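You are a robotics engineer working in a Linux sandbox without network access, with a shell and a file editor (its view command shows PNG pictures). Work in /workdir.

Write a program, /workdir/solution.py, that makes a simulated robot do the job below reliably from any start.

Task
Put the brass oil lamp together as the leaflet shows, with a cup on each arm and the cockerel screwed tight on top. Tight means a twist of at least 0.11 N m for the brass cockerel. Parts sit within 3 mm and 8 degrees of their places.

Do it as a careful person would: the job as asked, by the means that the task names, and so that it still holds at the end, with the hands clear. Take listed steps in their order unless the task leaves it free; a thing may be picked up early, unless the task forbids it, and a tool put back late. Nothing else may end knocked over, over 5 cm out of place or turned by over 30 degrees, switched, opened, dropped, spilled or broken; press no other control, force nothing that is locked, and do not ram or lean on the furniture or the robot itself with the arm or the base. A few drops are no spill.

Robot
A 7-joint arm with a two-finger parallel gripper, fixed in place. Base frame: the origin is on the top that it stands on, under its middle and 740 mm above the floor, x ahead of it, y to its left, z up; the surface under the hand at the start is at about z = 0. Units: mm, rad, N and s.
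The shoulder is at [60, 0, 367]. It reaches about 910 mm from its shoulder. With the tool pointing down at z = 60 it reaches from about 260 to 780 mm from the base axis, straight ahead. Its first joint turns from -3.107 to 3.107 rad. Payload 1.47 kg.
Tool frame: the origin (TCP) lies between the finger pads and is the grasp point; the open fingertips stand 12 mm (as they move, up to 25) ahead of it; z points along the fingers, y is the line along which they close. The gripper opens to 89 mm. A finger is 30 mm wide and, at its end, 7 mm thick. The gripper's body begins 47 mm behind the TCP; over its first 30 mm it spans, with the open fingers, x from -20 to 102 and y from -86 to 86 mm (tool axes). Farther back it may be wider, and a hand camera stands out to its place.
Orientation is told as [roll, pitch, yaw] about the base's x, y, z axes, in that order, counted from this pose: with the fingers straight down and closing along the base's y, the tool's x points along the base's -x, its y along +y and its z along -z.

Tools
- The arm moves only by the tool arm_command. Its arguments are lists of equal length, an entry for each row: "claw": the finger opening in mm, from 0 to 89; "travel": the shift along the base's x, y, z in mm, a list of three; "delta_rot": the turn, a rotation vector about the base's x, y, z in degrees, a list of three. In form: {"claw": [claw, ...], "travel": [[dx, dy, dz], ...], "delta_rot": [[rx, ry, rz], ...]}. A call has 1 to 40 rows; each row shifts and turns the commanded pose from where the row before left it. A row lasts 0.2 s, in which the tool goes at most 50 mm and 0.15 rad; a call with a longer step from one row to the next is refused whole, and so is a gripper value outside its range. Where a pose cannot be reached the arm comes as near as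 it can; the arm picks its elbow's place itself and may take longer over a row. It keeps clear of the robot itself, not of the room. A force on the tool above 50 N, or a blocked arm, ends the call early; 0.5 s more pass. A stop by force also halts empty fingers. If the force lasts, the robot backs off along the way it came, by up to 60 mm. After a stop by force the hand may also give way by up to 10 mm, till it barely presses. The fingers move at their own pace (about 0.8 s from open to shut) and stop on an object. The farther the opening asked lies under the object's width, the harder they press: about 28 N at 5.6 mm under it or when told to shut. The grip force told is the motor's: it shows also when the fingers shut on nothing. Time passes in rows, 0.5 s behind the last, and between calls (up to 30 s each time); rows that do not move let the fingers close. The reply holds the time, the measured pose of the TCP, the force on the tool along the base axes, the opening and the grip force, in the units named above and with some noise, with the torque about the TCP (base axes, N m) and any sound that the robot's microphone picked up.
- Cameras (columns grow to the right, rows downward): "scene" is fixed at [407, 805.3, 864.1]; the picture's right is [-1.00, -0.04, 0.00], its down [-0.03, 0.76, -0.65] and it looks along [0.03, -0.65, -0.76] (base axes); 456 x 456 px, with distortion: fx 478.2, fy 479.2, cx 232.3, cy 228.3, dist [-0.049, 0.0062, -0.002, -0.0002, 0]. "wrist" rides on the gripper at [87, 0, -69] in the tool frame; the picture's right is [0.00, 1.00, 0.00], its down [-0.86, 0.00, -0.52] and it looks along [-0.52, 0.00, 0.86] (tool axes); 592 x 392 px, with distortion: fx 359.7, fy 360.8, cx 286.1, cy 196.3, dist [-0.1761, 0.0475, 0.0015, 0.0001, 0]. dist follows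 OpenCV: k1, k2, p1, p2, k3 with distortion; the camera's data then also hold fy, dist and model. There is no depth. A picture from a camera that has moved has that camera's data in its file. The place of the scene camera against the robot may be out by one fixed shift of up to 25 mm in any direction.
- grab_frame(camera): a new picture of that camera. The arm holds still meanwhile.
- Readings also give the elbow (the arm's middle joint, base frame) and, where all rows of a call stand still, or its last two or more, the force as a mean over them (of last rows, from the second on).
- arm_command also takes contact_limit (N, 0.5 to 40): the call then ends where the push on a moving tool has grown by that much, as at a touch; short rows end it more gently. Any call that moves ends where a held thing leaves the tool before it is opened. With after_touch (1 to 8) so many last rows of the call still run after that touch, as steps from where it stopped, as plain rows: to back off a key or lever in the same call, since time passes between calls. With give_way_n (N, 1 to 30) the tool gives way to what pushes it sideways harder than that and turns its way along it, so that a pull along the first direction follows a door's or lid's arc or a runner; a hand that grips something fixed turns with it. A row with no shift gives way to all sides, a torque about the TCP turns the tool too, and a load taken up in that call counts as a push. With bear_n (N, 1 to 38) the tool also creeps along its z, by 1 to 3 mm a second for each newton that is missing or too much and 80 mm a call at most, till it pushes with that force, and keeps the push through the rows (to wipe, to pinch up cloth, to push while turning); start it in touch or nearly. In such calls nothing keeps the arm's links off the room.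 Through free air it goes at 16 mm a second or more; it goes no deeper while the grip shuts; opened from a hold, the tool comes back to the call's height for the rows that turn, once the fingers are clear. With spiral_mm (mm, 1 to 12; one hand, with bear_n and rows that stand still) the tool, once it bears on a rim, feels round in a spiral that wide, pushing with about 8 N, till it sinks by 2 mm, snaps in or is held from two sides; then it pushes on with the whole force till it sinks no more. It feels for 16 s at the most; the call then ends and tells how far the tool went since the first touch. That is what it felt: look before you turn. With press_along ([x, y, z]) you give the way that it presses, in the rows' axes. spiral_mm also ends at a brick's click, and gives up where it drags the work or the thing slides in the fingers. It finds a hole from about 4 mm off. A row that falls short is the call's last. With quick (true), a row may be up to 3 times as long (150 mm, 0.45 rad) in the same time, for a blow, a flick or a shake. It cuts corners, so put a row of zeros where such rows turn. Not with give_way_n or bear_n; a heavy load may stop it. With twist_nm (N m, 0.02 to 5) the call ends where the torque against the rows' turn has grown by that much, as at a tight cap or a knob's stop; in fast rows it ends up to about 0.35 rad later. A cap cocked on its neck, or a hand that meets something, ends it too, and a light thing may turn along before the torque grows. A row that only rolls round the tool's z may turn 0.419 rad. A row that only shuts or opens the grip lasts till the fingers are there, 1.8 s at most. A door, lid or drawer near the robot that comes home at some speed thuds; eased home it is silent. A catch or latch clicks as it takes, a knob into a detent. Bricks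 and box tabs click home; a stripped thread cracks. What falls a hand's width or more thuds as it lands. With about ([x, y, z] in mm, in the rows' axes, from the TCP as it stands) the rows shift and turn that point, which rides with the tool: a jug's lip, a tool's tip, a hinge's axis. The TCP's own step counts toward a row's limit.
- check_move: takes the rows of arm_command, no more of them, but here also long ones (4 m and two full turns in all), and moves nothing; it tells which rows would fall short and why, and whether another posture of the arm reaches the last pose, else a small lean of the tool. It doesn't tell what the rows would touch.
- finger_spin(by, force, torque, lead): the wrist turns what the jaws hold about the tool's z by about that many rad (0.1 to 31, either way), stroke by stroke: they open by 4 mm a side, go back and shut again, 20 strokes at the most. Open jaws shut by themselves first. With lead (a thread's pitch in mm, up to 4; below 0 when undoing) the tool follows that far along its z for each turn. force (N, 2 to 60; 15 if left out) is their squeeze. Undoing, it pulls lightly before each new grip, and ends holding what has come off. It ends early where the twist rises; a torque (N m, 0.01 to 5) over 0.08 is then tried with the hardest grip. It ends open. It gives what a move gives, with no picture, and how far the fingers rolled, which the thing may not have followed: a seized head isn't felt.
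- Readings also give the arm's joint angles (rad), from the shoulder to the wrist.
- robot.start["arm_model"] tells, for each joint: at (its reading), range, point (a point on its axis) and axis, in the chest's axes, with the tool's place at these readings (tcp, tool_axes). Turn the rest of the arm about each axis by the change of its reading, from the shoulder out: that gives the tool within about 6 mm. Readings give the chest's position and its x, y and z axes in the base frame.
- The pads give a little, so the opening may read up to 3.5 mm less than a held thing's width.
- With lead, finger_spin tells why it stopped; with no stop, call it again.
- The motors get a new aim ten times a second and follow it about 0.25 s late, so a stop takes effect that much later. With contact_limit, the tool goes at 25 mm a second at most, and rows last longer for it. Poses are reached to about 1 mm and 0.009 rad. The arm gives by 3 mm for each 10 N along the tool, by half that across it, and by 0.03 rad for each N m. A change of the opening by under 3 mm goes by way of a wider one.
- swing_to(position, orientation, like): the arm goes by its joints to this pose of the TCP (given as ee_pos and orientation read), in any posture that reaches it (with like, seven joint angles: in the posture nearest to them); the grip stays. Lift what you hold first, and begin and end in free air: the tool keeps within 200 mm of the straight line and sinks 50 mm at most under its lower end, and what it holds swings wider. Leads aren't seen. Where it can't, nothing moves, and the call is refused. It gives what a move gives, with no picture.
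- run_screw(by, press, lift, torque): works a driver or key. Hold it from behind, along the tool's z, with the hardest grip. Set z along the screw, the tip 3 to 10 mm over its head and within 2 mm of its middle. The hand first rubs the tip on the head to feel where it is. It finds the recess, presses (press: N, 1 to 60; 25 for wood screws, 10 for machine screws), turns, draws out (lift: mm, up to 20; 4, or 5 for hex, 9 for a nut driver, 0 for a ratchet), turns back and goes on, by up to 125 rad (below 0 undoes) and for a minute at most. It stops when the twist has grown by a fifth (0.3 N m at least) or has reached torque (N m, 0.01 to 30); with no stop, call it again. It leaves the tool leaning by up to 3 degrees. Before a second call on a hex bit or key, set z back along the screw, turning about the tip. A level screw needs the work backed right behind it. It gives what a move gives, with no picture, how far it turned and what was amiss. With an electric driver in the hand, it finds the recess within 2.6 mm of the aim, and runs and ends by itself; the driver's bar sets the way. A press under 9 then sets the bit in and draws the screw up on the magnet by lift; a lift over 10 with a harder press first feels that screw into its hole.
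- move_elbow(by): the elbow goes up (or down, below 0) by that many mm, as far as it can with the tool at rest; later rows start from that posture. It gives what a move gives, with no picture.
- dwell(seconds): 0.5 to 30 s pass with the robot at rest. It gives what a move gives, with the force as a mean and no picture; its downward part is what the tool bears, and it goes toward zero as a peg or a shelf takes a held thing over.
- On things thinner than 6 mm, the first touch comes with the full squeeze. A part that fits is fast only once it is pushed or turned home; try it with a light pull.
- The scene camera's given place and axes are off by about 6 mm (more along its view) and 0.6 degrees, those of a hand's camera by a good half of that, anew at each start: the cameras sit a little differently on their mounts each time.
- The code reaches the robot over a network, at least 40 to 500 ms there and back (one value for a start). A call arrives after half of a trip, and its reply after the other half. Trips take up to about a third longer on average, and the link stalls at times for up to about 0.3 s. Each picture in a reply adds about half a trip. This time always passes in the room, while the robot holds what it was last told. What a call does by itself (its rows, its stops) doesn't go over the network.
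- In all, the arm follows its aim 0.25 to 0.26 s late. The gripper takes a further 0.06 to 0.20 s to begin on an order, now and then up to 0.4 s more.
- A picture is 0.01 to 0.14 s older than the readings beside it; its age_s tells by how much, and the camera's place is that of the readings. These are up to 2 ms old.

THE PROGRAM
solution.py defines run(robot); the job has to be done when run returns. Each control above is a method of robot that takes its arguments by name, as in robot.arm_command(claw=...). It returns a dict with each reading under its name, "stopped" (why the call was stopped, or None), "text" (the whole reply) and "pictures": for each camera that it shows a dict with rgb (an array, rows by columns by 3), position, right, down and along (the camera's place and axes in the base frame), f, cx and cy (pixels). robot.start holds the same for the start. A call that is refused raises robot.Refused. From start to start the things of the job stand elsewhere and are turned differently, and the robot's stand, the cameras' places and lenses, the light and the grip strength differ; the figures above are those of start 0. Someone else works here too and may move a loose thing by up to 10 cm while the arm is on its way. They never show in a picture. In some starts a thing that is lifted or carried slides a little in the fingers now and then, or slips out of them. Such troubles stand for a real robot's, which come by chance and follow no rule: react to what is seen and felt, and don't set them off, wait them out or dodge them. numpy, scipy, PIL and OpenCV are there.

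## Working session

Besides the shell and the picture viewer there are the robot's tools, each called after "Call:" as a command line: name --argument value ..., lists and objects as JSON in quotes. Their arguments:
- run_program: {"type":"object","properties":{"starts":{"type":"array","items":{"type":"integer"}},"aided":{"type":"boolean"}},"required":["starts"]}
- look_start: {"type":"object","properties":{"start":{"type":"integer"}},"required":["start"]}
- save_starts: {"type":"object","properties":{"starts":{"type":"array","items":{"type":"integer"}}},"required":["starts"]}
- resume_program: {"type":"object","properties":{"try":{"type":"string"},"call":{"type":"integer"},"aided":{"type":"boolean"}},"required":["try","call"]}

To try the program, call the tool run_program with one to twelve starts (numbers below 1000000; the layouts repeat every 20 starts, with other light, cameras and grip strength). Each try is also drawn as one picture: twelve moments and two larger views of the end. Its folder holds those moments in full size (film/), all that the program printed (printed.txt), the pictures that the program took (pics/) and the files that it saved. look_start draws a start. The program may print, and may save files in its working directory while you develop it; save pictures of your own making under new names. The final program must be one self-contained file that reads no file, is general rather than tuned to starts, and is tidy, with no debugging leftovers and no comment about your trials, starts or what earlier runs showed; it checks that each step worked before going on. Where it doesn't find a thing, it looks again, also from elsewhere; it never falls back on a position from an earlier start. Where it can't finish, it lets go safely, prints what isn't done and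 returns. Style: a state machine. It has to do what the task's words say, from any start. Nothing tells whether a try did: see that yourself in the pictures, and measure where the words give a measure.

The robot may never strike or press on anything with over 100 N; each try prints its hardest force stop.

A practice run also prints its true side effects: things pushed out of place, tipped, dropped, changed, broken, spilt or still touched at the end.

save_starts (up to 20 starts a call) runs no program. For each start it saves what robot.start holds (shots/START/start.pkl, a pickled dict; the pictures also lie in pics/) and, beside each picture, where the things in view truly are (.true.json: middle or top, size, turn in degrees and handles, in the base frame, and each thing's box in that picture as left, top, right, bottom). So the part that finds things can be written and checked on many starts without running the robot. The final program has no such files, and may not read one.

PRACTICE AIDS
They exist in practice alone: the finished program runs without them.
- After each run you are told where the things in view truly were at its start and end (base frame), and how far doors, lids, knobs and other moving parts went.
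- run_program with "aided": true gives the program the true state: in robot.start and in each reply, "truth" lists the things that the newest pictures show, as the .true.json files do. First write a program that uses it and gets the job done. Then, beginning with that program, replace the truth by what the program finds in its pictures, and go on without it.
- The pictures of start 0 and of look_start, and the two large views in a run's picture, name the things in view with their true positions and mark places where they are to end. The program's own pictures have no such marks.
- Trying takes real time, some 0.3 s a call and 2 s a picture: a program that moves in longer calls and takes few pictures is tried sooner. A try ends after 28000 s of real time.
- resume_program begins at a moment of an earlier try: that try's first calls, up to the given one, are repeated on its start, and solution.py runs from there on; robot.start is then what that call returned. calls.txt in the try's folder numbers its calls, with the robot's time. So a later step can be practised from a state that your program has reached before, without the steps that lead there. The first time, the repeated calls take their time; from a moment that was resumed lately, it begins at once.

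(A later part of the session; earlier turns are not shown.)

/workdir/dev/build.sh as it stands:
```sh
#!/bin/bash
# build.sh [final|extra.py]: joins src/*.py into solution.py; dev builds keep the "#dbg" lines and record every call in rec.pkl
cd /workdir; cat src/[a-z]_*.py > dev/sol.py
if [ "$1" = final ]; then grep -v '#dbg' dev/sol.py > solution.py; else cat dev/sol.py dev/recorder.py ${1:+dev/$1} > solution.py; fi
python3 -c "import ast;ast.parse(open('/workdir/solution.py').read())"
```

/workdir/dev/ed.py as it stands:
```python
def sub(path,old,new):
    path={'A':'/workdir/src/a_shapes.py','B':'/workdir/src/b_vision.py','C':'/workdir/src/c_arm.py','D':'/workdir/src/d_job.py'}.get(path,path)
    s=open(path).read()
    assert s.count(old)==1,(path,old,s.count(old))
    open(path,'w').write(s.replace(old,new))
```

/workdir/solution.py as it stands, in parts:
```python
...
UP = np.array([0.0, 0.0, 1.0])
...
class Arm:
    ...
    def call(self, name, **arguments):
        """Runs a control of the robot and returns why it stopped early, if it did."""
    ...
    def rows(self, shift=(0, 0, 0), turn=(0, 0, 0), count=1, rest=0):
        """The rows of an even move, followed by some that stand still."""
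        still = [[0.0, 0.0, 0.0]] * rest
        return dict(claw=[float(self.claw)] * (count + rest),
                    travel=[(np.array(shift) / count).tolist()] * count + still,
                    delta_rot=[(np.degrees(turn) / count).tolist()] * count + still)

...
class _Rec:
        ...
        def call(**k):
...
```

```bash
cd /workdir && cat src/b_vision.py
```

```text
# ---------------------------------------------------------------- pictures

class View:
    """An undistorted picture with its camera's pose and maps of what looks like brass or paper."""

    def __init__(self, picture, tool=None, opening=0.0, offset=0.0):
        height, width = picture["rgb"].shape[:2]
        self.size = np.array([width * 1.2, height * 1.2]).astype(int)
        self.f, self.centre = picture["f"], self.size / 2
        lens = np.array([[self.f, 0, picture["cx"]], [0, picture.get("fy", self.f), picture["cy"]], [0, 0, 1]])
        ideal = np.array([[self.f, 0, self.centre[0]], [0, self.f, self.centre[1]], [0, 0, 1]])
        u, v = cv2.initUndistortRectifyMap(lens, np.array(picture.get("dist", np.zeros(5)), float), None, ideal,
                                           tuple(self.size.tolist()), cv2.CV_32FC1)
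        rgb = cv2.remap(picture["rgb"].astype(np.float32), u, v, cv2.INTER_CUBIC,
                        borderMode=cv2.BORDER_REPLICATE).clip(0, 255)
        self.inside = (u > 1) & (v > 1) & (u < width - 2) & (v < height - 2)
        self.tone = np.sqrt(rgb)
        logs = np.log(cv2.GaussianBlur(rgb, (0, 0), 0.7) + 6)
        self.red, self.yellow = logs[..., 0] - logs[..., 1], logs[..., 1] - logs[..., 2]
        around = cv2.medianBlur((self.yellow.clip(0, 0.38) * 600).astype(np.uint8), 61) / 600
        glint = ((rgb[..., 0] - 215) / 25).clip(0, 1) * ((rgb[..., 0] - rgb[..., 2]) / 40 + 0.4).clip(0, 1)
        self.brass = np.maximum(((self.yellow - 0.36 - 0.42 * around) / 0.16 + 0.5).clip(0, 1),
                                glint).astype(np.float32)
        axes = Rotation.from_matrix(np.c_[picture["right"], picture["down"], picture["along"]])
        self.stated = self.T = pose(np.array(picture["position"]) - offset, axes.as_rotvec())
        self.tool, self.opening = tool, opening

    def project(self, points):
        local = (points - self.T[:3, 3]) @ self.T[:3, :3]
        return local[..., :2] / np.maximum(local[..., 2:], 5.0) * self.f + self.centre

    def on_level(self, pixels, z):
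        """Where the rays through these pixels meet the height z; far away if they do not."""
        pixels = np.reshape(pixels, (-1, 2))
        rays = np.c_[(pixels - self.centre) / self.f, np.ones(len(pixels))] @ self.T[:3, :3].T
        return self.T[:3, 3] + rays * ((z - self.T[2, 3]) / np.minimum(rays[:, 2:], -1e-3))

    def scale(self, point):
        """Pixels to the mm at a point."""
        return self.f / max((point - self.T[:3, 3]) @ self.T[:3, 2], 5.0)

    def shows(self, point):
        return bool(sample(self.inside, self.project(point)[None])[0] > 0.5) and self.scale(point) < 8

    def mask(self, shapes, grow=0):
        """The pixels covered by (pieces, pose) pairs."""
        covered = np.zeros(self.size[::-1], np.uint8)
        for pieces, T in shapes:
            for piece in pieces:
                points = apply(T, piece)
                if ((points - self.T[:3, 3]) @ self.T[:3, 2]).min() > 10:
                    fill(covered, self.project(points))
        return cv2.dilate(covered, disc(grow)) > 0

    def fingers(self, grow):
        shapes = [] if self.tool is None else [(box_corners(finger_boxes(self.opening)), self.tool)]
        return self.mask(shapes, grow)


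def disc(radius):
    return cv2.getStructuringElement(cv2.MORPH_ELLIPSE, (2 * int(radius) + 1,) * 2)


def fill(canvas, pixels):
    cv2.fillConvexPoly(canvas, cv2.convexHull(np.round(pixels * 16).astype(np.int32)), 1, shift=4)


def sample(image, pixels):
    pixels = np.asarray(pixels, np.float32)
    lines = pixels if pixels.ndim == 3 else pixels[None]
    values = cv2.remap(image.astype(np.float32, copy=False), lines[..., 0], lines[..., 1], cv2.INTER_LINEAR)
    return values if pixels.ndim == 3 else values[0]


def outline(view, thing):
    """Points of a part, in its own frame, that lie on its outline, and the outline's normals there."""
    fine = 3
    hulls = []
    for piece in thing.pieces:
        pixels = view.project(apply(thing.T, piece))
        order = cv2.convexHull(pixels.astype(np.float32), returnPoints=False)[:, 0]
        hulls.append((piece[order], pixels[order]))
    every = np.vstack([pixels for _, pixels in hulls])
    low, high = np.maximum(every.min(0), 0) - 4, np.minimum(every.max(0), view.size) + 4
    if (high - low).min() < 9 or np.abs(every).max() > 5000:
        return np.zeros((0, 3)), np.zeros((0, 2))
    covered = np.zeros(((high - low) * fine).astype(int)[::-1], np.uint8)
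    for _, pixels in hulls:
        fill(covered, (pixels - low) * fine)
    points, normals = [], []
    for corners, pixels in hulls:
        sides = np.roll(pixels, -1, 0) - pixels
        lengths = norm(sides) + 1e-9
        ends = np.r_[0, np.cumsum(lengths)]
        steps = np.arange(1.0, ends[-1], 2.0)
        side = np.searchsorted(ends, steps) - 1
        share = ((steps - ends[side]) / lengths[side])[:, None]
        normal = sides[side, ::-1] * [1, -1] / lengths[side, None]
        at = pixels[side] + sides[side] * share
        free = ((at > 0) & (at < view.size)).all(1)
        for out in (0.7, 2.5):
            u, v = np.round((at + out * normal - low) * fine).astype(int).clip(0, np.array(covered.shape[::-1]) - 1).T
            free &= covered[v, u] == 0
        points.append((corners[side] * (1 - share) + np.roll(corners, -1, 0)[side] * share)[free])
        normals.append(normal[free])
    return np.vstack(points), np.vstack(normals)


def find_edges(view, pixels, normals, reach):
    """Along each normal: how far off the step from brass to background is, and whether there is one."""
    steps = np.arange(-reach - 4, reach + 4.01, 0.5)
    lines = pixels[:, None] + steps[None, :, None] * normals[:, None]
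    tone = sample(view.tone, lines)
    kernel = np.r_[np.ones(7) / 7, 0, 0, -np.ones(6) / 6].astype(np.float32)
    drop = cv2.filter2D(sample(view.brass, lines), -1, kernel[None], borderType=cv2.BORDER_REPLICATE)
    slope = np.zeros_like(drop)
    slope[:, 1:-1] = norm(tone[:, 2:] - tone[:, :-2])
    peak = (slope >= np.roll(slope, 1, 1)) & (slope > np.roll(slope, -1, 1)) & (np.abs(steps) <= reach)
    merit = peak * drop.clip(0) * slope / (slope + 0.7) * (1 - 0.3 * (steps / reach) ** 2)
    rows, best = np.arange(len(pixels)), merit.argmax(1).clip(1, len(steps) - 2)
    left, top, right = (slope[rows, best + k] for k in (-1, 0, 1))
    between = 0.25 * (left - right) / np.minimum(left - 2 * top + right, -1e-3)
    return steps[best] + between.clip(-0.5, 0.5), merit[rows, best] > 0.1


def nudged(T, change, pivot):
    """T shifted, and turned about a point."""
    return pose(pivot + change[:3], change[3:]) @ pose(-pivot) @ T


class Eye:
    """Measures parts in the hand camera's pictures, and that camera's error on its mount."""

    def __init__(self):
        self.error = np.zeros(6)
        self.calibrated = False

    def correct(self, view, error=None):
        error = self.error if error is None else error
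        if view.tool is not None:
            view.T = view.stated @ pose(error[:3], error[3:])
        return view

    def blocked(self, view, others):
        """Pixels that tell nothing: outside the picture, or on other parts."""
        return (cv2.dilate((~view.inside).astype(np.uint8), disc(5)) > 0) | view.mask(
            [(t.pieces, t.T) for t in others], 3 if self.calibrated else 6)

    def fit(self, things, views, spread, others=(), reach=6.0, calibrate=False):
        """Moves things onto their outlines in the views. spread is how far each may be off, as shifts and
        turns. Returns the share of each outline that met an edge, and its length."""
        count = len(things)
        sigma = np.r_[np.tile(spread, count), np.repeat((4.0, 0.006) if calibrate else (1e-6, 1e-9), 3)]
        starts, mount = [t.T.copy() for t in things], self.error.copy()
        pivots = [t.middle for t in things]
        x = np.zeros(len(sigma))
        pairs = []
        for view in views:
            self.correct(view)
            fingers = view.fingers(5 if self.calibrated else 14)
            for k, thing in enumerate(things):
                rest = [t for t in dict.fromkeys([*things, *others]) if t is not thing]
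                pairs.append((k, view, self.blocked(view, rest) | fingers))

        def residuals(k, view, points, edges, normals, own, error):
            self.correct(view, mount + error)
            seen = view.project(apply(nudged(starts[k], own, pivots[k]), points))
            return ((seen - edges) * normals).sum(1)

        for wide in (1.0, 0.6, 0.3, 0.0, 0.0):
            blocks, met, length = [], np.zeros(count), np.zeros(count)
            for k, view, blocked in pairs:
                self.correct(view)
                points, normals = outline(view, things[k])
                if len(points) < 8:
                    continue
                pixels = view.project(apply(things[k].T, points))
                usable = sample(blocked, pixels) == 0
                if usable.sum() < 8:
                    continue
                points, normals, pixels = points[usable], normals[usable], pixels[usable]
                scale = view.scale(things[k].middle)
                wavy = WAVY.get(things[k].kind, 0) * scale
                off, found = find_edges(view, pixels, normals, max(2.5, wide * reach * scale) + wavy)
                met[k] += (found & (np.abs(off) < 0.9 + 0.3 * scale + wavy)).sum()
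                length[k] += len(off)
                if found.sum() < 6:
                    continue
                data = (k, view, points[found], (pixels + off[:, None] * normals)[found], normals[found])
                columns = np.r_[6 * k:6 * k + 6, len(x) - 6:len(x)]
                now = residuals(*data, *np.split(x[columns], 2))
                slopes = np.zeros((len(now), 12))
                for j in range(12 if calibrate else 6):
                    slopes[:, j] = (residuals(*data, *np.split(x[columns] + 1e-4 * np.eye(12)[j], 2)) - now) / 1e-4
                blocks.append((columns, slopes * sigma[columns], now, max(0.7, wide * reach * scale / 2), 0.6 + wavy))
            step = np.zeros(len(x))
            for narrow in (1.0, 0.7, 0.5, 0.35):
                H, g = np.eye(len(x)), x / sigma
                for columns, J, now, soft, noise in blocks:
                    left = now + J @ step[columns]
                    weight = min(1.5, 75 / len(now)) / noise ** 2 / (1 + (left / max(noise, soft * narrow)) ** 2)
                    H[np.ix_(columns, columns)] += J.T @ (J * weight[:, None])
                    g[columns] += J.T @ (weight * now)
                step = -np.linalg.solve(H, g)
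            x += step * sigma
            self.error = mount + x[-6:]
            for k, thing in enumerate(things):
                thing.T = nudged(starts[k], x[6 * k:6 * k + 6], pivots[k])
        for view in views:
            self.correct(view)
        return met / np.maximum(length, 1), length

    def misses(self, thing, view, others, within=10.0):
        """Whether a picture shows that a thing is not where it is thought to be."""
        trial = thing.at(thing.T)
        share, length = self.fit([trial], [view], (3, 3, 1, 0.002, 0.002, 0.03), others, reach=3)
        sight = thing.middle - view.T[:3, 3]
        aside = norm(np.cross(trial.middle - thing.middle, sight / norm(sight)))
        dbg("  sees", thing.kind, share, length, trial.position - thing.position, round(aside, 1))  #dbg
        return length[0] > 40 and (share[0] < 0.35 or aside > within)


class Likeness:
    """The edges that a part shows when it is first gripped, by which a later slide in the fingers is measured."""

    def __init__(self, thing, view):
        slope = self.slopes(view)
        strength = norm(slope)
        rows, columns = np.nonzero(view.mask([(thing.pieces, thing.T)], 2) & view.inside & ~view.fingers(3)
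                                   & (strength > 0.6))
        pixels, normals = np.c_[columns, rows], slope[rows, columns] / strength[rows, columns, None]
        crest = strength[rows, columns] >= np.maximum(*(sample(strength, pixels + s * normals) for s in (-1, 1)))
        chosen = np.random.default_rng(0).permutation(np.flatnonzero(crest))[:500]
        pixels, self.normals = pixels[chosen], normals[chosen]
        surface = apply(inverse(view.T) @ thing.T, skin(thing.pieces, 1.0))
        nearest = cKDTree(surface[:, :2] / surface[:, 2:] * view.f + view.centre).query(pixels, 12)[1]
        rays = np.c_[(pixels - view.centre) / view.f, np.ones(len(pixels))]
        self.points = apply(inverse(view.tool) @ view.T, rays * surface[nearest, 2].min(1, keepdims=True))
        self.pivot = self.points.mean(0)
        self.grip, self.turns = inverse(view.tool) @ thing.T, thing.kind in SPINS
        x, y, z = apply(self.grip, SKINS[thing.kind]).T
        wide = np.abs(y) * (np.abs(x) < 15) * (z < fingertip(view.opening))
        self.pinch = np.c_[x, 0 * y, z][wide > wide.max() - 1].mean(0)
        sight = (self.pivot - apply(inverse(view.tool), view.T[:3, 3])) * [1, 0, 1]
        self.sight = sight / norm(sight)
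        sight = thing.middle - view.T[:3, 3]
        self.end_on = abs(sight @ thing.T[:3, 2]) > 0.92 * norm(sight)

    @staticmethod
    def slopes(view, blur=0.9):
        tone = cv2.GaussianBlur(view.tone, (0, 0), blur)
        both = np.stack([cv2.Sobel(tone, -1, *d, scale=1 / 8) for d in ((1, 0), (0, 1))], -1)
        return both[..., 0, :] + both[..., 1, :] + both[..., 2, :]

    def is_telling(self, grip):
        """Whether a grip that was measured can be trusted: a part seen end on does not show how it has slid."""
        return not self.end_on or norm((grip - self.grip)[:3, 3]) < 2 and norm(turn_between(grip, self.grip)) < deg(3)

    def moves(self, trials):
        """Moves in the tool frame, from rows of: shift across and along the line of sight, pitch between the pads,
        roll about the pinched point, and turn on the part's own axis."""
        def turns(angles, axis, point):
            T = np.tile(np.eye(4), (len(angles), 1, 1))
            T[:, :3, :3] = Rotation.from_rotvec(np.outer(angles, axis)).as_matrix()
            T[:, :3, 3] = point - T[:, :3, :3] @ point
            return T

        side, axis = np.array([0.0, 1.0, 0.0]), self.grip[:3, 2]
        T = (turns(trials[:, 2], side, self.pivot) @ turns(trials[:, 3], np.cross(side, axis), self.pinch)
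             @ turns(trials[:, 4], axis, self.grip[:3, 3]))
        T[:, :3, 3] += trials[:, :2] @ [np.cross(side, self.sight), self.sight]
        return T

    def match(self, view, trials, blur, count):
        """How well so many edge points agree with a view after each move; small moves are the likelier."""
        slope = self.slopes(view, blur)
        slope /= norm(slope)[..., None] + 0.15
        scores, moves, points = [], self.moves(trials), self.points[:count]
        for M in np.array_split(view.tool @ moves, len(trials) // 500 + 1):
            found = sample(slope, view.project(points @ M[:, :3, :3].transpose(0, 2, 1) + M[:, None, :3, 3]))
            scores.append((np.einsum("ijk,jk->ij", found, self.normals[:count]) ** 4).mean(1))
        size = np.c_[moves[:, :3, 3] / 45, trials[:, 2:4] / (0.7, 0.2)]
        return np.concatenate(scores) / (1 + norm(size) ** 2)

    def slide(self, view):
        """The part's move in the tool frame since it was gripped."""
        few = np.arange(-2, 3)
        turns = few if self.turns else [0]
        trials = grid(np.arange(-20, 20.1, 0.8), np.arange(-21, 21.1, 3), deg(np.arange(-16, 16.1, 2)),
                      deg([-3, 0, 3]), [0])
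        unmoved = grid([0], [0], [0], [0], 0.08 * np.array(turns))
        seeds = np.vstack([unmoved, trials[np.argsort(-self.match(view, trials, 2.0, 250))[:10]]])
        for step in ((0.4, 1.2, 0.014, 0.012, 0.025), (0.15, 0.4, 0.005, 0.004, 0.008)):
            for offsets in (grid(few, few, few, [0], turns), grid([0], [0], [0], few, turns)):
                trials = seeds[:, None] + offsets * step
                scores = self.match(view, np.vstack(trials), 0.9, 500).reshape(len(seeds), -1)
                seeds = trials[np.arange(len(seeds)), scores.argmax(1)]
        scores = scores.max(1)
        scores[:len(unmoved)] *= 1.1
        self.score = scores.max()  #dbg
        return self.moves(seeds)[scores.argmax()]


# ---------------------------------------------------------------- finding things

def brass_spots(view, ignore):
    """The middles of brass patches, as (place at half a cup's height, radius)."""
    brass = (view.brass > 0.5) & (view.red < 0.55) & (view.red > 0.0) & view.inside & ~ignore
    depth = cv2.distanceTransform(cv2.morphologyEx(brass.astype(np.uint8), cv2.MORPH_CLOSE, disc(2)), cv2.DIST_L2, 5)
    depth = cv2.GaussianBlur(depth, (0, 0), 1.0)
    pixels = np.argwhere((depth > 1.8) & (depth >= cv2.dilate(depth, disc(6))))[:, ::-1]
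    spots = [(p, depth[v, u] / view.scale(p)) for (u, v), p in zip(pixels, view.on_level(pixels, 17.0))]
    return [(p, r) for p, r in spots if 4 < r < 85 and norm(p[:2]) < 1050]


def work_centre(start):
    """The middle of the brass on the table, as the first pictures show it, at a handy distance from the robot."""
    places = []
    for picture in start["pictures"].values():
        view = View(picture)
        plain = (view.brass < 0.2).astype(np.float32)
        wood = cv2.blur(view.red * plain, (31, 31)) > 0.15 * cv2.blur(plain, (31, 31))
        places += [p for p, _ in brass_spots(view, ~wood)]
    centre = np.median(places, 0)[:2] if len(places) > 2 else np.array(start["ee_pos"][:2])
    return np.r_[centre * np.clip(norm(centre), 380, 520) / norm(centre), 0]


def overlap(view, maps, thing, slack):
    """How well a part's silhouette covers brass and is ringed by none, at its best shift within slack.
    Returns that match, the share of the silhouette in sight, and the shift on the table."""
    middle = thing.middle
    scale = view.scale(middle)
    pieces = [view.project(apply(thing.T, p)) for p in thing.pieces]
    ring, slack = int(max(3, 6 * scale)), int(slack * scale) + 1
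    every = np.vstack(pieces)
    low = np.floor(np.maximum(every.min(0), -30)).astype(int) - ring - 1
    size = np.ceil(np.minimum(every.max(0), view.size + 30)).astype(int) + ring + 2 - low
    body = np.zeros(size[::-1], np.uint8)
    for pixels in pieces:
        fill(body, pixels - low)
    halo = (cv2.dilate(body, disc(ring)) - body).astype(np.float32)
    body = body.astype(np.float32)
    shift = np.float32([[1, 0, slack - low[0]], [0, 1, slack - low[1]]])
    known, brass = (cv2.warpAffine(image, shift, tuple((size + 2 * slack).tolist())) for image in maps)
    seen, hit, spill = (cv2.matchTemplate(image, stencil, cv2.TM_CCORR)
                        for image, stencil in ((known, body), (brass, body), (brass, halo)))
    match = hit / (seen + 1.5 * spill + 0.05 * body.sum())
    v, u = np.unravel_index(match.argmax(), match.shape)
    moved = view.on_level(view.project(middle) + [u - slack, v - slack], middle[2])[0] - middle
    return match[v, u], seen[v, u] / body.sum(), moved


def best_pose(sights, trials, slack):
    """Of some trial poses of a part, the one that the views bear out best, shifted into place, and its match."""
    best = (0.0, trials[0])
    for trial in trials:
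        results = [(*overlap(view, maps, trial, slack), view.scale(trial.middle)) for view, maps in sights]
        results = [(match, moved, share ** 3 * scale ** 2) for match, share, moved, scale in results if share > 0.55]
        if results:
            match, moved, weight = (np.array(column) for column in zip(*results))
            score = match @ weight / weight.sum()
            if score > best[0]:
                best = (score, trial.at(pose(np.average(moved, 0, weight * (match + 1e-6) ** 2)) @ trial.T))
    return best


def guess_parts(views, unknowns, models):
    """Where parts may be that stand or lie like these models, as (match, part), best first."""
    spots = sorted((s for view, unknown in zip(views, unknowns) for s in brass_spots(view, unknown)),
                   key=lambda s: -s[1])
    seeds = []
    for place, radius in spots:
        if all(norm(place - other) > max(16, size) for other, size in seeds):
            seeds.append((place, radius))
    sights = [(view, ((~unknown).astype(np.float32), view.brass * ~unknown)) for view, unknown in zip(views, unknowns)]
    guesses = []
    for place, radius in seeds[:50]:
        near = sorted((s for s in sights if s[0].shows(place) and sample(s[1][0], [s[0].project(place)])[0]),
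                      key=lambda s: -s[0].scale(place))[:4]
        if not near or np.mean([sample(cv2.blur(brass, (9, 9)), [v.project(place)]) for v, (_, brass) in near]) < 0.3:
            continue
        for model in models:
            if (radius > 30) == (model.kind in ("foot", "pan")):
                there = model.at(pose((place - model.middle) * [1, 1, 0]) @ model.T)
                score, trial = best_pose(near[:2], [there.spun(a) for a in model.spins], 14 + radius / 4)
                if score > 0.35:
                    guesses.append(best_pose(near, [trial], 8))
    return sorted((g for g in guesses if g[0] > 0.45), key=lambda g: -g[0])


def find_clutter(views, unknowns, around):
    """Points over whatever lies on the table in a colour that is neither wood nor brass."""
    cells = grid(np.arange(-800, 801, 15), np.arange(-800, 801, 15), [20]) + around * [1, 1, 0]
    wood = np.median([view.red[~unknown][::20].mean() for view, unknown in zip(views, unknowns)])
    odd, seen = np.zeros(len(cells)), np.zeros(len(cells))
    for view, unknown in zip(views, unknowns):
        pixels = view.project(cells)
        known = sample(~unknown, pixels)
        odd += known * ((sample(view.red, pixels) > wood + 0.3) | (sample(view.red, pixels) < -0.15))
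        seen += known
    return cells[odd > 0.5 * seen + 0.2] + 30 * UP


def woodiness(view):
    """A hue that is higher for the table's wood than for paper, and the pixels where it can be read."""
    hue = cv2.GaussianBlur(view.red - 0.5 * view.yellow, (0, 0), 1.5)
    plain = view.inside & (view.brass < 0.3) & ~view.fingers(14)
    return hue, plain


def find_leaflet(views, around):
    """The pose of the leaflet's lower edge (x along it, y towards its back)."""
    cell, cells = 10.0, 171
    ticks = (np.arange(cells) - cells // 2) * cell
    floor = np.stack(np.meshgrid(ticks, ticks), -1) + around[:2]
    maps = [woodiness(view) for view in views]
    level = np.percentile(np.concatenate([hue[plain][::7] for hue, plain in maps]), 85) - 0.07

    def paper_at(z):
        total, count = np.zeros((cells, cells)), np.full((cells, cells), 0.3)
        for view, (hue, plain) in zip(views, maps):
            pixels = view.project(np.dstack([floor, np.full((cells, cells), z)]))
            seen = sample(plain, pixels)
            total += seen * ((level - sample(hue, pixels)) / 0.03).clip(-1, 1)
            count += seen
        return (total / count).astype(np.float32)

    half, slope = LEAFLET_WIDTH / 2, LEAFLET_DEPTH / LEAFLET_HEIGHT
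    across = np.linspace(-half + 12, half - 12, 9)
    groups = [(1.0, [(x, z * slope + 10, z) for x in across for z in (0, 50, 130)]),
              (-0.6, [(x, y, 0) for x in across for y in (-10, -40)]),
              (-0.5, [(s * (half + x), y, 0) for s in (-1, 1) for x in (12, 35) for y in (5, 25)])]
    layers = {z: paper_at(z) for z in (0, 50, 130)}
    best = (-np.inf, None)
    for angle in deg(np.arange(0, 360, 2)):
        score = np.zeros((cells, cells), np.float32)
        for weight, points in groups:
            for x, y, z in apply(spin(angle), points):
                shift = np.float32([[1, 0, -x / cell], [0, 1, -y / cell]])
                score += weight / len(points) * cv2.warpAffine(layers[round(z)], shift, (cells, cells))
        score[(floor - around[:2]) @ spin(angle)[:2, 1] < 0] = -np.inf
        v, u = np.unravel_index(score.argmax(), score.shape)
        if score[v, u] > best[0]:
            best = (score[v, u], pose((*floor[v, u], 0)) @ spin(angle))
    return best[1]


def leaflet_sheet(leaflet, margin):
    x = LEAFLET_WIDTH / 2 + margin
    return [np.array([(s * x, y, z) for s in (-1, 1)
                      for y, z in ((0, 0), (LEAFLET_DEPTH, LEAFLET_HEIGHT), (LEAFLET_DEPTH, 0))])], leaflet
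```

```bash
cd /workdir/dev && python3 - <<'E'
from ed import sub
sub('D','''        stopped = arm.call("arm_command", **arm.rows(turn=-angle * UP, count=int(angle / pace) + 1, rest=rest), **options)
''','''        rows = arm.rows(turn=-angle * UP, count=int(angle / pace) + 1, rest=rest)
        stopped = arm.call("arm_command", **rows, **options)
''')
E
cd /workdir; dev/build.sh final; awk 'length>120{print FILENAME": "FNR": "length}' solution.py; python3 -m pyflakes solution.py 2>&1 | head; dev/build.sh
```

```text
python3.13: No module named pyflakes
```

Call:
run_program --starts '[82,83,84,85,86,87,88,89,90,91,92,93]'

```text
start 82: the program ran to its end; ended at 671 s after 332 calls; force stops 0; side effects: none; picture: runs/026_start82/film.png
truly, at the start (base frame, mm): lamp foot middle [300.0, -131.0, 102.0], turned 17.0 degrees; drip pan middle [451.0, -318.0, 11.0], turned -25.0 degrees; tall column middle [260.0, -308.0, 33.0], turned -121.0 degrees; three-armed branch middle [52.0, -253.0, 13.0], turned 172.0 degrees; oil cup middle [617.0, -290.0, 17.0], turned 24.0 degrees; oil cup middle [470.0, -77.0, 17.0], turned -18.0 degrees; oil cup middle [775.0, -314.0, 17.0], turned -145.0 degrees; round bead middle [328.0, -304.0, 18.0], turned -105.0 degrees; brass cockerel middle [273.0, -386.0, 34.0], turned -97.0 degrees; leaflet middle [300.0, -546.0, 133.0], turned -179.0 degrees
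truly, at the end (base frame, mm): lamp foot middle [301.0, -131.0, 102.0], turned 17.0 degrees; drip pan middle [301.0, -132.0, 51.0], turned 24.0 degrees; tall column middle [301.0, -131.0, 95.0], turned -82.0 degrees; three-armed branch middle [287.0, -140.0, 141.0], turned 121.0 degrees; oil cup middle [300.0, -67.0, 155.0], turned -179.0 degrees; oil cup middle [245.0, -164.0, 155.0], turned 162.0 degrees; oil cup middle [357.0, -163.0, 155.0], turned -34.0 degrees; round bead middle [301.0, -131.0, 172.0], turned -60.0 degrees; brass cockerel middle [301.0, -130.0, 224.0], turned -116.0 degrees; leaflet middle [300.0, -546.0, 133.0], turned -179.0 degrees
The lamp is assembled.

start 83: the program ran to its end; ended at 942 s after 369 calls; force stops 0; side effects: none; picture: runs/026_start83/film.png
truly, at the start (base frame, mm): lamp foot middle [301.0, -336.0, 102.0], turned -170.0 degrees; drip pan middle [298.0, -143.0, 11.0], turned -135.0 degrees; tall column middle [109.0, -268.0, 33.0], turned -176.0 degrees; three-armed branch middle [330.0, -628.0, 13.0], turned 166.0 degrees; oil cup middle [232.0, -481.0, 17.0], turned 1.0 degrees; oil cup middle [111.0, -148.0, 17.0], turned 79.0 degrees; oil cup middle [215.0, -2.0, 17.0], turned 164.0 degrees; round bead middle [177.0, -556.0, 18.0], turned 158.0 degrees; brass cockerel middle [154.0, -658.0, 34.0], turned -126.0 degrees; leaflet middle [532.0, -329.0, 133.0], turned -90.0 degrees
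truly, at the end (base frame, mm): lamp foot middle [238.0, -359.0, 102.0], turned -170.0 degrees; drip pan middle [237.0, -359.0, 51.0], turned -143.0 degrees; tall column middle [237.0, -359.0, 95.0], turned -176.0 degrees; three-armed branch middle [249.0, -370.0, 141.0], turned -135.0 degrees; oil cup middle [282.0, -404.0, 155.0], turned 61.0 degrees; oil cup middle [175.0, -375.0, 155.0], turned -9.0 degrees; oil cup middle [255.0, -297.0, 155.0], turned -143.0 degrees; round bead middle [238.0, -358.0, 172.0], turned 130.0 degrees; brass cockerel middle [239.0, -358.0, 224.0], turned -141.0 degrees; leaflet middle [532.0, -329.0, 133.0], turned -90.0 degrees
Looking for the foot.
The lamp is assembled.

start 84: the program ran to its end; ended at 738 s after 353 calls; force stops 0; side effects: none; picture: runs/026_start84/film.png
truly, at the start (base frame, mm): lamp foot middle [445.0, 104.0, 102.0], turned 32.0 degrees; drip pan middle [649.0, 230.0, 11.0], turned 24.0 degrees; tall column middle [322.0, 56.0, 33.0], turned -121.0 degrees; three-armed branch middle [378.0, -91.0, 13.0], turned -168.0 degrees; oil cup middle [430.0, 317.0, 17.0], turned 15.0 degrees; oil cup middle [559.0, 437.0, 17.0], turned 156.0 degrees; oil cup middle [735.0, 375.0, 17.0], turned 6.0 degrees; round bead middle [514.0, -36.0, 18.0], turned 110.0 degrees; brass cockerel middle [222.0, 18.0, 34.0], turned -152.0 degrees; leaflet middle [721.0, -37.0, 133.0], turned -135.0 degrees
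truly, at the end (base frame, mm): lamp foot middle [446.0, 105.0, 102.0], turned 32.0 degrees; drip pan middle [447.0, 104.0, 51.0], turned 68.0 degrees; tall column middle [446.0, 105.0, 95.0], turned -95.0 degrees; three-armed branch middle [447.0, 88.0, 141.0], turned -179.0 degrees; oil cup middle [390.0, 136.0, 155.0], turned 20.0 degrees; oil cup middle [448.0, 40.0, 155.0], turned 124.0 degrees; oil cup middle [502.0, 137.0, 155.0], turned 142.0 degrees; round bead middle [446.0, 105.0, 172.0], turned 117.0 degrees; brass cockerel middle [446.0, 106.0, 224.0], turned -85.0 degrees; leaflet middle [721.0, -37.0, 133.0], turned -135.0 degrees
The lamp is assembled.

start 85: the program ran to its end; ended at 691 s after 331 calls; force stops 0; side effects: none; picture: runs/026_start85/film.png
truly, at the start (base frame, mm): lamp foot middle [390.0, 198.0, 102.0], turned 65.0 degrees; drip pan middle [587.0, 111.0, 11.0], turned -44.0 degrees; tall column middle [455.0, 311.0, 33.0], turned -57.0 degrees; three-armed branch middle [242.0, -170.0, 13.0], turned 117.0 degrees; oil cup middle [502.0, -11.0, 17.0], turned -37.0 degrees; oil cup middle [675.0, 280.0, 17.0], turned 48.0 degrees; oil cup middle [752.0, 355.0, 17.0], turned 125.0 degrees; round bead middle [339.0, 52.0, 18.0], turned -150.0 degrees; brass cockerel middle [367.0, -25.0, 34.0], turned 74.0 degrees
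truly, at the end (base frame, mm): lamp foot middle [391.0, 198.0, 102.0], turned 65.0 degrees; drip pan middle [392.0, 198.0, 51.0], turned -98.0 degrees; tall column middle [391.0, 198.0, 95.0], turned -76.0 degrees; three-armed branch middle [384.0, 184.0, 141.0], turned 150.0 degrees; oil cup middle [361.0, 142.0, 155.0], turned -50.0 degrees; oil cup middle [360.0, 252.0, 155.0], turned -7.0 degrees; oil cup middle [456.0, 198.0, 155.0], turned -135.0 degrees; round bead middle [392.0, 198.0, 172.0], turned -170.0 degrees; brass cockerel middle [391.0, 197.0, 224.0], turned 94.0 degrees; leaflet middle [650.0, -120.0, 133.0], turned -133.0 degrees
The lamp is assembled.

start 86: the program ran to its end; ended at 917 s after 378 calls; force stops 0; side effects: none; picture: runs/026_start86/film.png
truly, at the start (base frame, mm): lamp foot middle [444.0, 51.0, 102.0], turned -122.0 degrees; drip pan middle [747.0, 166.0, 11.0], turned -16.0 degrees; tall column middle [536.0, 159.0, 33.0], turned -123.0 degrees; three-armed branch middle [257.0, -98.0, 13.0], turned 113.0 degrees; oil cup middle [776.0, 394.0, 17.0], turned 119.0 degrees; oil cup middle [491.0, 241.0, 17.0], turned -28.0 degrees; oil cup middle [678.0, 374.0, 17.0], turned 52.0 degrees; round bead middle [360.0, 133.0, 18.0], turned -143.0 degrees; brass cockerel middle [146.0, -241.0, 34.0], turned -126.0 degrees
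truly, at the end (base frame, mm): lamp foot middle [378.0, 10.0, 102.0], turned -118.0 degrees; drip pan middle [378.0, 9.0, 51.0], turned -112.0 degrees; tall column middle [378.0, 10.0, 95.0], turned -162.0 degrees; three-armed branch middle [370.0, -4.0, 141.0], turned 151.0 degrees; oil cup middle [443.0, 11.0, 155.0], turned -52.0 degrees; oil cup middle [348.0, -47.0, 155.0], turned -73.0 degrees; oil cup middle [345.0, 65.0, 155.0], turned -22.0 degrees; round bead middle [378.0, 9.0, 172.0], turned -157.0 degrees; brass cockerel middle [378.0, 11.0, 224.0], turned -99.0 degrees; leaflet middle [565.0, -173.0, 133.0], turned -126.0 degrees
Looking for the foot.
The lamp is assembled.

start 87: the program ran to its end; ended at 1030 s after 370 calls; force stops 0; side effects: none; picture: runs/026_start87/film.png
truly, at the start (base frame, mm): lamp foot middle [409.0, 169.0, 102.0], turned -147.0 degrees; drip pan middle [645.0, 190.0, 11.0], turned -142.0 degrees; tall column middle [530.0, 32.0, 33.0], turned 5.0 degrees; three-armed branch middle [351.0, -106.0, 13.0], turned -130.0 degrees; oil cup middle [538.0, 279.0, 17.0], turned 157.0 degrees; oil cup middle [681.0, 352.0, 17.0], turned -56.0 degrees; oil cup middle [822.0, 342.0, 17.0], turned -126.0 degrees; round bead middle [377.0, 36.0, 18.0], turned -149.0 degrees; brass cockerel middle [291.0, 93.0, 34.0], turned -133.0 degrees; leaflet middle [648.0, -104.0, 133.0], turned -130.0 degrees
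truly, at the end (base frame, mm): lamp foot middle [466.0, 131.0, 102.0], turned -147.0 degrees; drip pan middle [466.0, 131.0, 51.0], turned 169.0 degrees; tall column middle [466.0, 130.0, 95.0], turned 10.0 degrees; three-armed branch middle [479.0, 123.0, 141.0], turned -123.0 degrees; oil cup middle [409.0, 102.0, 155.0], turned -75.0 degrees; oil cup middle [469.0, 196.0, 155.0], turned 96.0 degrees; oil cup middle [519.0, 97.0, 155.0], turned -47.0 degrees; round bead middle [466.0, 131.0, 172.0], turned -164.0 degrees; brass cockerel middle [466.0, 132.0, 224.0], turned -100.0 degrees; leaflet middle [648.0, -104.0, 133.0], turned -130.0 degrees
Looking for the foot.
The lamp is assembled.

start 88: the program ran to its end; ended at 1012 s after 387 calls; force stops 0; side effects: none; picture: runs/026_start88/film.png
truly, at the start (base frame, mm): lamp foot middle [356.0, 201.0, 102.0], turned -121.0 degrees; drip pan middle [596.0, 211.0, 11.0], turned 39.0 degrees; tall column middle [365.0, -94.0, 33.0], turned -87.0 degrees; three-armed branch middle [483.0, 52.0, 13.0], turned 41.0 degrees; oil cup middle [452.0, 383.0, 17.0], turned 111.0 degrees; oil cup middle [743.0, 444.0, 17.0], turned 119.0 degrees; oil cup middle [783.0, 348.0, 17.0], turned 97.0 degrees; round bead middle [320.0, 26.0, 18.0], turned -115.0 degrees; brass cockerel middle [216.0, -212.0, 34.0], turned -114.0 degrees; leaflet middle [692.0, -87.0, 133.0], turned -134.0 degrees
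truly, at the end (base frame, mm): lamp foot middle [356.0, 202.0, 102.0], turned -121.0 degrees; drip pan middle [357.0, 202.0, 51.0], turned 97.0 degrees; tall column middle [357.0, 202.0, 95.0], turned -38.0 degrees; three-armed branch middle [343.0, 210.0, 141.0], turned 58.0 degrees; oil cup middle [354.0, 138.0, 155.0], turned 86.0 degrees; oil cup middle [413.0, 232.0, 155.0], turned -22.0 degrees; oil cup middle [302.0, 235.0, 155.0], turned 26.0 degrees; round bead middle [356.0, 202.0, 172.0], turned -69.0 degrees; brass cockerel middle [356.0, 203.0, 224.0], turned -88.0 degrees
Not found: column.
Looking for the column.
The lamp is assembled.

start 89: the program ran to its end; ended at 875 s after 358 calls; force stops 0; side effects: none; picture: runs/026_start89/film.png
truly, at the start (base frame, mm): lamp foot middle [276.0, 365.0, 102.0], turned -90.0 degrees; drip pan middle [339.0, 599.0, 11.0], turned 10.0 degrees; tall column middle [393.0, 240.0, 33.0], turned -65.0 degrees; three-armed branch middle [92.0, 382.0, 13.0], turned -83.0 degrees; oil cup middle [389.0, 323.0, 17.0], turned -13.0 degrees; oil cup middle [213.0, 545.0, 17.0], turned 50.0 degrees; oil cup middle [161.0, 712.0, 17.0], turned -147.0 degrees; round bead middle [88.0, 512.0, 18.0], turned -143.0 degrees; brass cockerel middle [49.0, 240.0, 34.0], turned -39.0 degrees
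truly, at the end (base frame, mm): lamp foot middle [277.0, 366.0, 102.0], turned -90.0 degrees; drip pan middle [278.0, 366.0, 51.0], turned 54.0 degrees; tall column middle [277.0, 366.0, 95.0], turned -40.0 degrees; three-armed branch middle [293.0, 366.0, 141.0], turned -90.0 degrees; oil cup middle [246.0, 311.0, 155.0], turned -55.0 degrees; oil cup middle [342.0, 366.0, 155.0], turned -62.0 degrees; oil cup middle [246.0, 421.0, 155.0], turned 118.0 degrees; round bead middle [277.0, 366.0, 172.0], turned -158.0 degrees; brass cockerel middle [278.0, 365.0, 224.0], turned 167.0 degrees
Looking for the cockerel.
The lamp is assembled.

start 90: the program ran to its end; ended at 717 s after 345 calls; force stops 0; side effects: none; picture: runs/026_start90/film.png
truly, at the start (base frame, mm): lamp foot middle [284.0, 50.0, 102.0], turned -101.0 degrees; drip pan middle [640.0, 173.0, 11.0], turned 114.0 degrees; tall column middle [399.0, -23.0, 33.0], turned 2.0 degrees; three-armed branch middle [290.0, -250.0, 13.0], turned -72.0 degrees; oil cup middle [743.0, 426.0, 17.0], turned -146.0 degrees; oil cup middle [600.0, 341.0, 17.0], turned 18.0 degrees; oil cup middle [442.0, 214.0, 17.0], turned 55.0 degrees; round bead middle [462.0, -4.0, 18.0], turned 134.0 degrees; brass cockerel middle [159.0, -198.0, 34.0], turned -161.0 degrees
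truly, at the end (base frame, mm): lamp foot middle [285.0, 50.0, 102.0], turned -101.0 degrees; drip pan middle [286.0, 50.0, 51.0], turned 177.0 degrees; tall column middle [285.0, 50.0, 95.0], turned 30.0 degrees; three-armed branch middle [301.0, 53.0, 141.0], turned -78.0 degrees; oil cup middle [243.0, 98.0, 155.0], turned 108.0 degrees; oil cup middle [348.0, 63.0, 155.0], turned -39.0 degrees; oil cup middle [264.0, -10.0, 155.0], turned -110.0 degrees; round bead middle [285.0, 50.0, 172.0], turned -165.0 degrees; brass cockerel middle [287.0, 50.0, 224.0], turned 160.0 degrees
Looking for the cup.
The lamp is assembled.

start 91: the program ran to its end; ended at 735 s after 350 calls; force stops 0; side effects: none; picture: runs/026_start91/film.png
truly, at the start (base frame, mm): lamp foot middle [311.0, 190.0, 102.0], turned 157.0 degrees; drip pan middle [634.0, 208.0, 11.0], turned -132.0 degrees; tall column middle [457.0, -66.0, 33.0], turned 140.0 degrees; three-armed branch middle [476.0, 87.0, 13.0], turned 104.0 degrees; oil cup middle [440.0, 270.0, 17.0], turned -105.0 degrees; oil cup middle [803.0, 291.0, 17.0], turned 17.0 degrees; oil cup middle [620.0, 408.0, 17.0], turned -37.0 degrees; round bead middle [440.0, -206.0, 18.0], turned -32.0 degrees; brass cockerel middle [264.0, -111.0, 34.0], turned -166.0 degrees; leaflet middle [737.0, -2.0, 133.0], turned -138.0 degrees
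truly, at the end (base frame, mm): lamp foot middle [311.0, 190.0, 102.0], turned 157.0 degrees; drip pan middle [310.0, 190.0, 51.0], turned 180.0 degrees; tall column middle [310.0, 191.0, 95.0], turned 140.0 degrees; three-armed branch middle [296.0, 199.0, 141.0], turned 60.0 degrees; oil cup middle [310.0, 127.0, 155.0], turned 115.0 degrees; oil cup middle [365.0, 223.0, 155.0], turned 155.0 degrees; oil cup middle [255.0, 222.0, 155.0], turned 166.0 degrees; round bead middle [310.0, 190.0, 172.0], turned 51.0 degrees; brass cockerel middle [312.0, 190.0, 224.0], turned 156.0 degrees
Looking for the column.
The lamp is assembled.

start 92: the program ran to its end; ended at 741 s after 331 calls; force stops 0; side effects: none; picture: runs/026_start92/film.png
truly, at the start (base frame, mm): lamp foot middle [509.0, 80.0, 102.0], turned 125.0 degrees; drip pan middle [504.0, 462.0, 11.0], turned 147.0 degrees; tall column middle [376.0, -108.0, 33.0], turned 53.0 degrees; three-armed branch middle [269.0, 102.0, 13.0], turned 87.0 degrees; oil cup middle [448.0, 236.0, 17.0], turned -62.0 degrees; oil cup middle [543.0, 297.0, 17.0], turned 74.0 degrees; oil cup middle [591.0, 192.0, 17.0], turned 26.0 degrees; round bead middle [320.0, -61.0, 18.0], turned -168.0 degrees; brass cockerel middle [229.0, -147.0, 34.0], turned 71.0 degrees; leaflet middle [524.0, -205.0, 133.0], turned -129.0 degrees; orange t-shirt middle [-31.0, -365.0, 24.0]
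truly, at the end (base frame, mm): lamp foot middle [510.0, 80.0, 102.0], turned 125.0 degrees; drip pan middle [510.0, 80.0, 51.0], turned 61.0 degrees; tall column middle [509.0, 80.0, 95.0], turned 119.0 degrees; three-armed branch middle [510.0, 97.0, 141.0], turned 0.0 degrees; oil cup middle [454.0, 49.0, 155.0], turned 67.0 degrees; oil cup middle [510.0, 144.0, 155.0], turned 35.0 degrees; oil cup middle [566.0, 48.0, 155.0], turned 28.0 degrees; round bead middle [510.0, 80.0, 172.0], turned -83.0 degrees; brass cockerel middle [509.0, 79.0, 224.0], turned 52.0 degrees; leaflet middle [524.0, -205.0, 133.0], turned -129.0 degrees
The lamp is assembled.

start 93: the program ran to its end; ended at 737 s after 344 calls; force stops 0; side effects: none; picture: runs/026_start93/film.png
truly, at the start (base frame, mm): lamp foot middle [515.0, 59.0, 102.0], turned 117.0 degrees; drip pan middle [685.0, 273.0, 11.0], turned -89.0 degrees; tall column middle [303.0, 144.0, 33.0], turned -67.0 degrees; three-armed branch middle [285.0, -31.0, 13.0], turned -136.0 degrees; oil cup middle [507.0, 386.0, 17.0], turned 78.0 degrees; oil cup middle [444.0, 189.0, 17.0], turned 128.0 degrees; oil cup middle [735.0, 438.0, 17.0], turned -140.0 degrees; round bead middle [361.0, 105.0, 18.0], turned -38.0 degrees; brass cockerel middle [420.0, -112.0, 34.0], turned 39.0 degrees; leaflet middle [676.0, -100.0, 133.0], turned -134.0 degrees
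truly, at the end (base frame, mm): lamp foot middle [516.0, 59.0, 102.0], turned 117.0 degrees; drip pan middle [516.0, 58.0, 51.0], turned -45.0 degrees; tall column middle [516.0, 59.0, 95.0], turned -65.0 degrees; three-armed branch middle [524.0, 72.0, 141.0], turned -30.0 degrees; oil cup middle [548.0, 114.0, 155.0], turned 22.0 degrees; oil cup middle [453.0, 59.0, 155.0], turned -165.0 degrees; oil cup middle [549.0, 3.0, 155.0], turned -87.0 degrees; round bead middle [516.0, 59.0, 172.0], turned -123.0 degrees; brass cockerel middle [515.0, 58.0, 224.0], turned 21.0 degrees; leaflet middle [676.0, -100.0, 133.0], turned -134.0 degrees
The lamp is assembled.
```

```bash
cd /workdir; grep -H -E "twist|TROUBLE|SLIP" runs/026_start*/log.txt | cut -c10-150; sed -n 1,60p runs/026_start88/log.txt | cut -c1-150
```

```text
start82/log.txt:[236] twist 0.24 [0.12, 0.2, 0.23, 0.3]
start83/log.txt:[266] twist 0.22 [0.09, 0.27, 0.3]
start84/log.txt:[257] twist 0.27 [0.04, 0.18, 0.3, 0.33]
start85/log.txt:[234] twist 0.25 [0.21, 0.15, 0.28, 0.33]
start86/log.txt:[276] twist 0.24 [0.16, 0.19, 0.23, 0.29]
start87/log.txt:[274] twist 0.28 [0.01, 0.22, 0.29, 0.32]
start88/log.txt:[292] twist 0.26 [0.21, 0.07, 0.22, 0.32, 0.24]
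start89/log.txt:[260] twist 0.29 [0.2, 0.12, 0.22, 0.26, 0.39]
start90/log.txt:[236] twist 0.25 [0.2, 0.26, 0.29]
start91/log.txt:[256] twist 0.27 [0.14, 0.26, 0.25, 0.29]
start92/log.txt:[233] twist 0.23 [0.2, 0.22, 0.27]
start93/log.txt:[247] twist 0.25 [0.01, 0.25, 0.15, 0.36]
[0] SURVEY  0.0
[13] leaflet [629.24 -13.8 ] 6
[13]   guess pan [594.92 212.16   0.04] 0.0 0.85 [0.98] [2519.]
[13]   guess foot [593.44 205.77  -0.02] 0.0 0.8 [0.28] [1589.]
[13]   guess foot [355.03 201.53   0.02] 0.0 0.8 [0.96] [1548.]
[13]   guess bead [368.95 -87.72   0.04] 0.0 0.79 [0.63] [315.]
[13]   guess cup [777.86 348.14   0.03] 0.0 0.78 [0.81] [291.]
[13]   guess cup [449.58 386.57   0.01] 0.0 0.77 [0.85] [318.]
[13]   guess cup [737.52 443.52   0.03] 0.0 0.76 [0.8] [211.]
[13]   guess branch [493.    40.78   0.03] 0.0 0.69 [0.81] [1752.]
[13]   guess cockerel [ 114.36 -229.14    0.01] 0.0 0.57 [0.22] [194.]
[13]   guess column [ 110.85 -237.07    0.01] 0.0 0.57 [0.17] [227.]
[13]   guess column [ 109.94 -240.03    0.  ] 0.0 0.57 [0.18] [223.]
[13]   guess cockerel [ 102.59 -253.58    0.  ] 0.0 0.53 [0.17] [151.]
[13]   guess cockerel [ 207.94 -226.85   -0.02] 0.0 0.61 [0.78] [253.]
[13]   guess cockerel [ 208.36 -226.4    -0.02] 0.0 0.61 [0.8] [252.]
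[13]   guess column [  69.8  -216.73   -0.01] 0.0 0.59 [0.2] [166.]
[13]   guess column [  -5.04 -243.21   -0.  ] 0.0 0.56 [0.16] [116.]
[13]   guess column [  13.54 -242.52    0.01] 0.0 0.59 [0.18] [127.]
[13]   guess column [ -24.83 -266.42   -0.  ] 0.0 0.55 [0.25] [105.]
[13]   guess column [ -29.47 -268.58   -0.01] 0.0 0.52 [0.23] [101.]
[13]   guess column [ -38.1  -269.85    0.01] 0.0 0.52 [0.21] [105.]
[13]   guess column [453.91  83.89   0.  ] 0.0 0.47 [0.] [145.]
[13]   guess column [310.34  18.    -0.04] 0.0 0.48 [0.47] [433.]
[13]   guess column [310.    17.78  -0.04] 0.0 0.48 [0.45] [418.]
[13]   guess column [547.63  54.2    0.  ] 0.0 0.45 [0.] [187.]
[13] CHOOSE  24.0
[13] SEARCH  24.0
[19]   guess column [ 120.15 -232.38    0.  ] 0.0 0.65 [0.19] [114.]
[19]   guess column [ 120.06 -232.14    0.01] 0.0 0.65 [0.23] [116.]
[19]   guess column [  81.72 -355.29    0.01] 0.0 0.6 [0.17] [122.]
[19]   guess column [  94.17 -351.89    0.02] 0.0 0.56 [0.31] [151.]
[19]   guess column [320.86  32.27  -0.04] 0.0 0.55 [0.49] [421.]
[19]   guess column [  33.8  -387.57   -0.  ] 0.0 0.49 [0.28] [79.]
[19]   guess column [  66.17 -182.1     0.01] 0.0 0.47 [0.19] [150.]
[40]   guess column [  85.64 -371.      0.01] 0.0 0.53 [0.22] [409.]
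[40]   guess column [  85.09 -370.04   -0.  ] 0.0 0.53 [0.25] [420.]
[40]   guess column [  84.35 -368.71   -0.01] 0.0 0.53 [0.23] [421.]
[40]   guess column [  34.89 -369.39   -0.03] 0.0 0.5 [0.11] [439.]
[40]   guess column [  20.2  -360.81   -0.01] 0.0 0.48 [0.07] [504.]
[40]   guess column [  59.26 -352.73    0.03] 0.0 0.46 [0.11] [503.]
[40]   guess column [ 116.18 -220.98    0.01] 0.0 0.49 [0.23] [473.]
[40]   guess column [ 104.   -214.3    -0.02] 0.0 0.49 [0.18] [465.]
[40]   guess column [419.97 -15.06  -0.04] 0.0 0.49 [0.49] [92.]
[40]   guess column [419.39 -15.44  -0.04] 0.0 0.49 [0.51] [93.]
[40]   guess column [  86.44 -315.83    0.02] 0.0 0.48 [0.18] [511.]
[40]   guess column [  86.23 -316.11    0.02] 0.0 0.48 [0.18] [514.]
[40]   guess column [  86.1  -315.35    0.02] 0.0 0.48 [0.19] [513.]
[40]   guess column [  86.19 -314.41    0.03] 0.0 0.48 [0.19] [521.]
[40]   guess column [  81.95 -320.59    0.05] 0.0 0.46 [0.12] [548.]
[40]   guess column [  84.67 -211.78    0.07] 0.0 0.48 [0.17] [513.]
[40]   guess column [  84.87 -212.22    0.1 ] 0.0 0.48 [0.18] [525.]
[40]   guess column [  84.87 -212.17    0.09] 0.0 0.47 [0.2] [521.]
[40]   guess column [  84.55 -211.65    0.08] 0.0 0.47 [0.19] [518.]
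[40]   guess column [  50.84 -225.26    0.02] 0.0 0.46 [0.12] [491.]
[40]   guess column [  52.14 -224.77    0.02] 0.0 0.45 [0.12] [481.]
[40] SURVEY  132.6
[54] leaflet [629.24 -13.8 ] 6
[54]   guess pan [595.05 211.54   0.02] 0.0 0.88 [0.97] [2519.]
[54]   guess cup [778.42 346.27   0.01] 0.0 0.81 [0.76] [316.]
```

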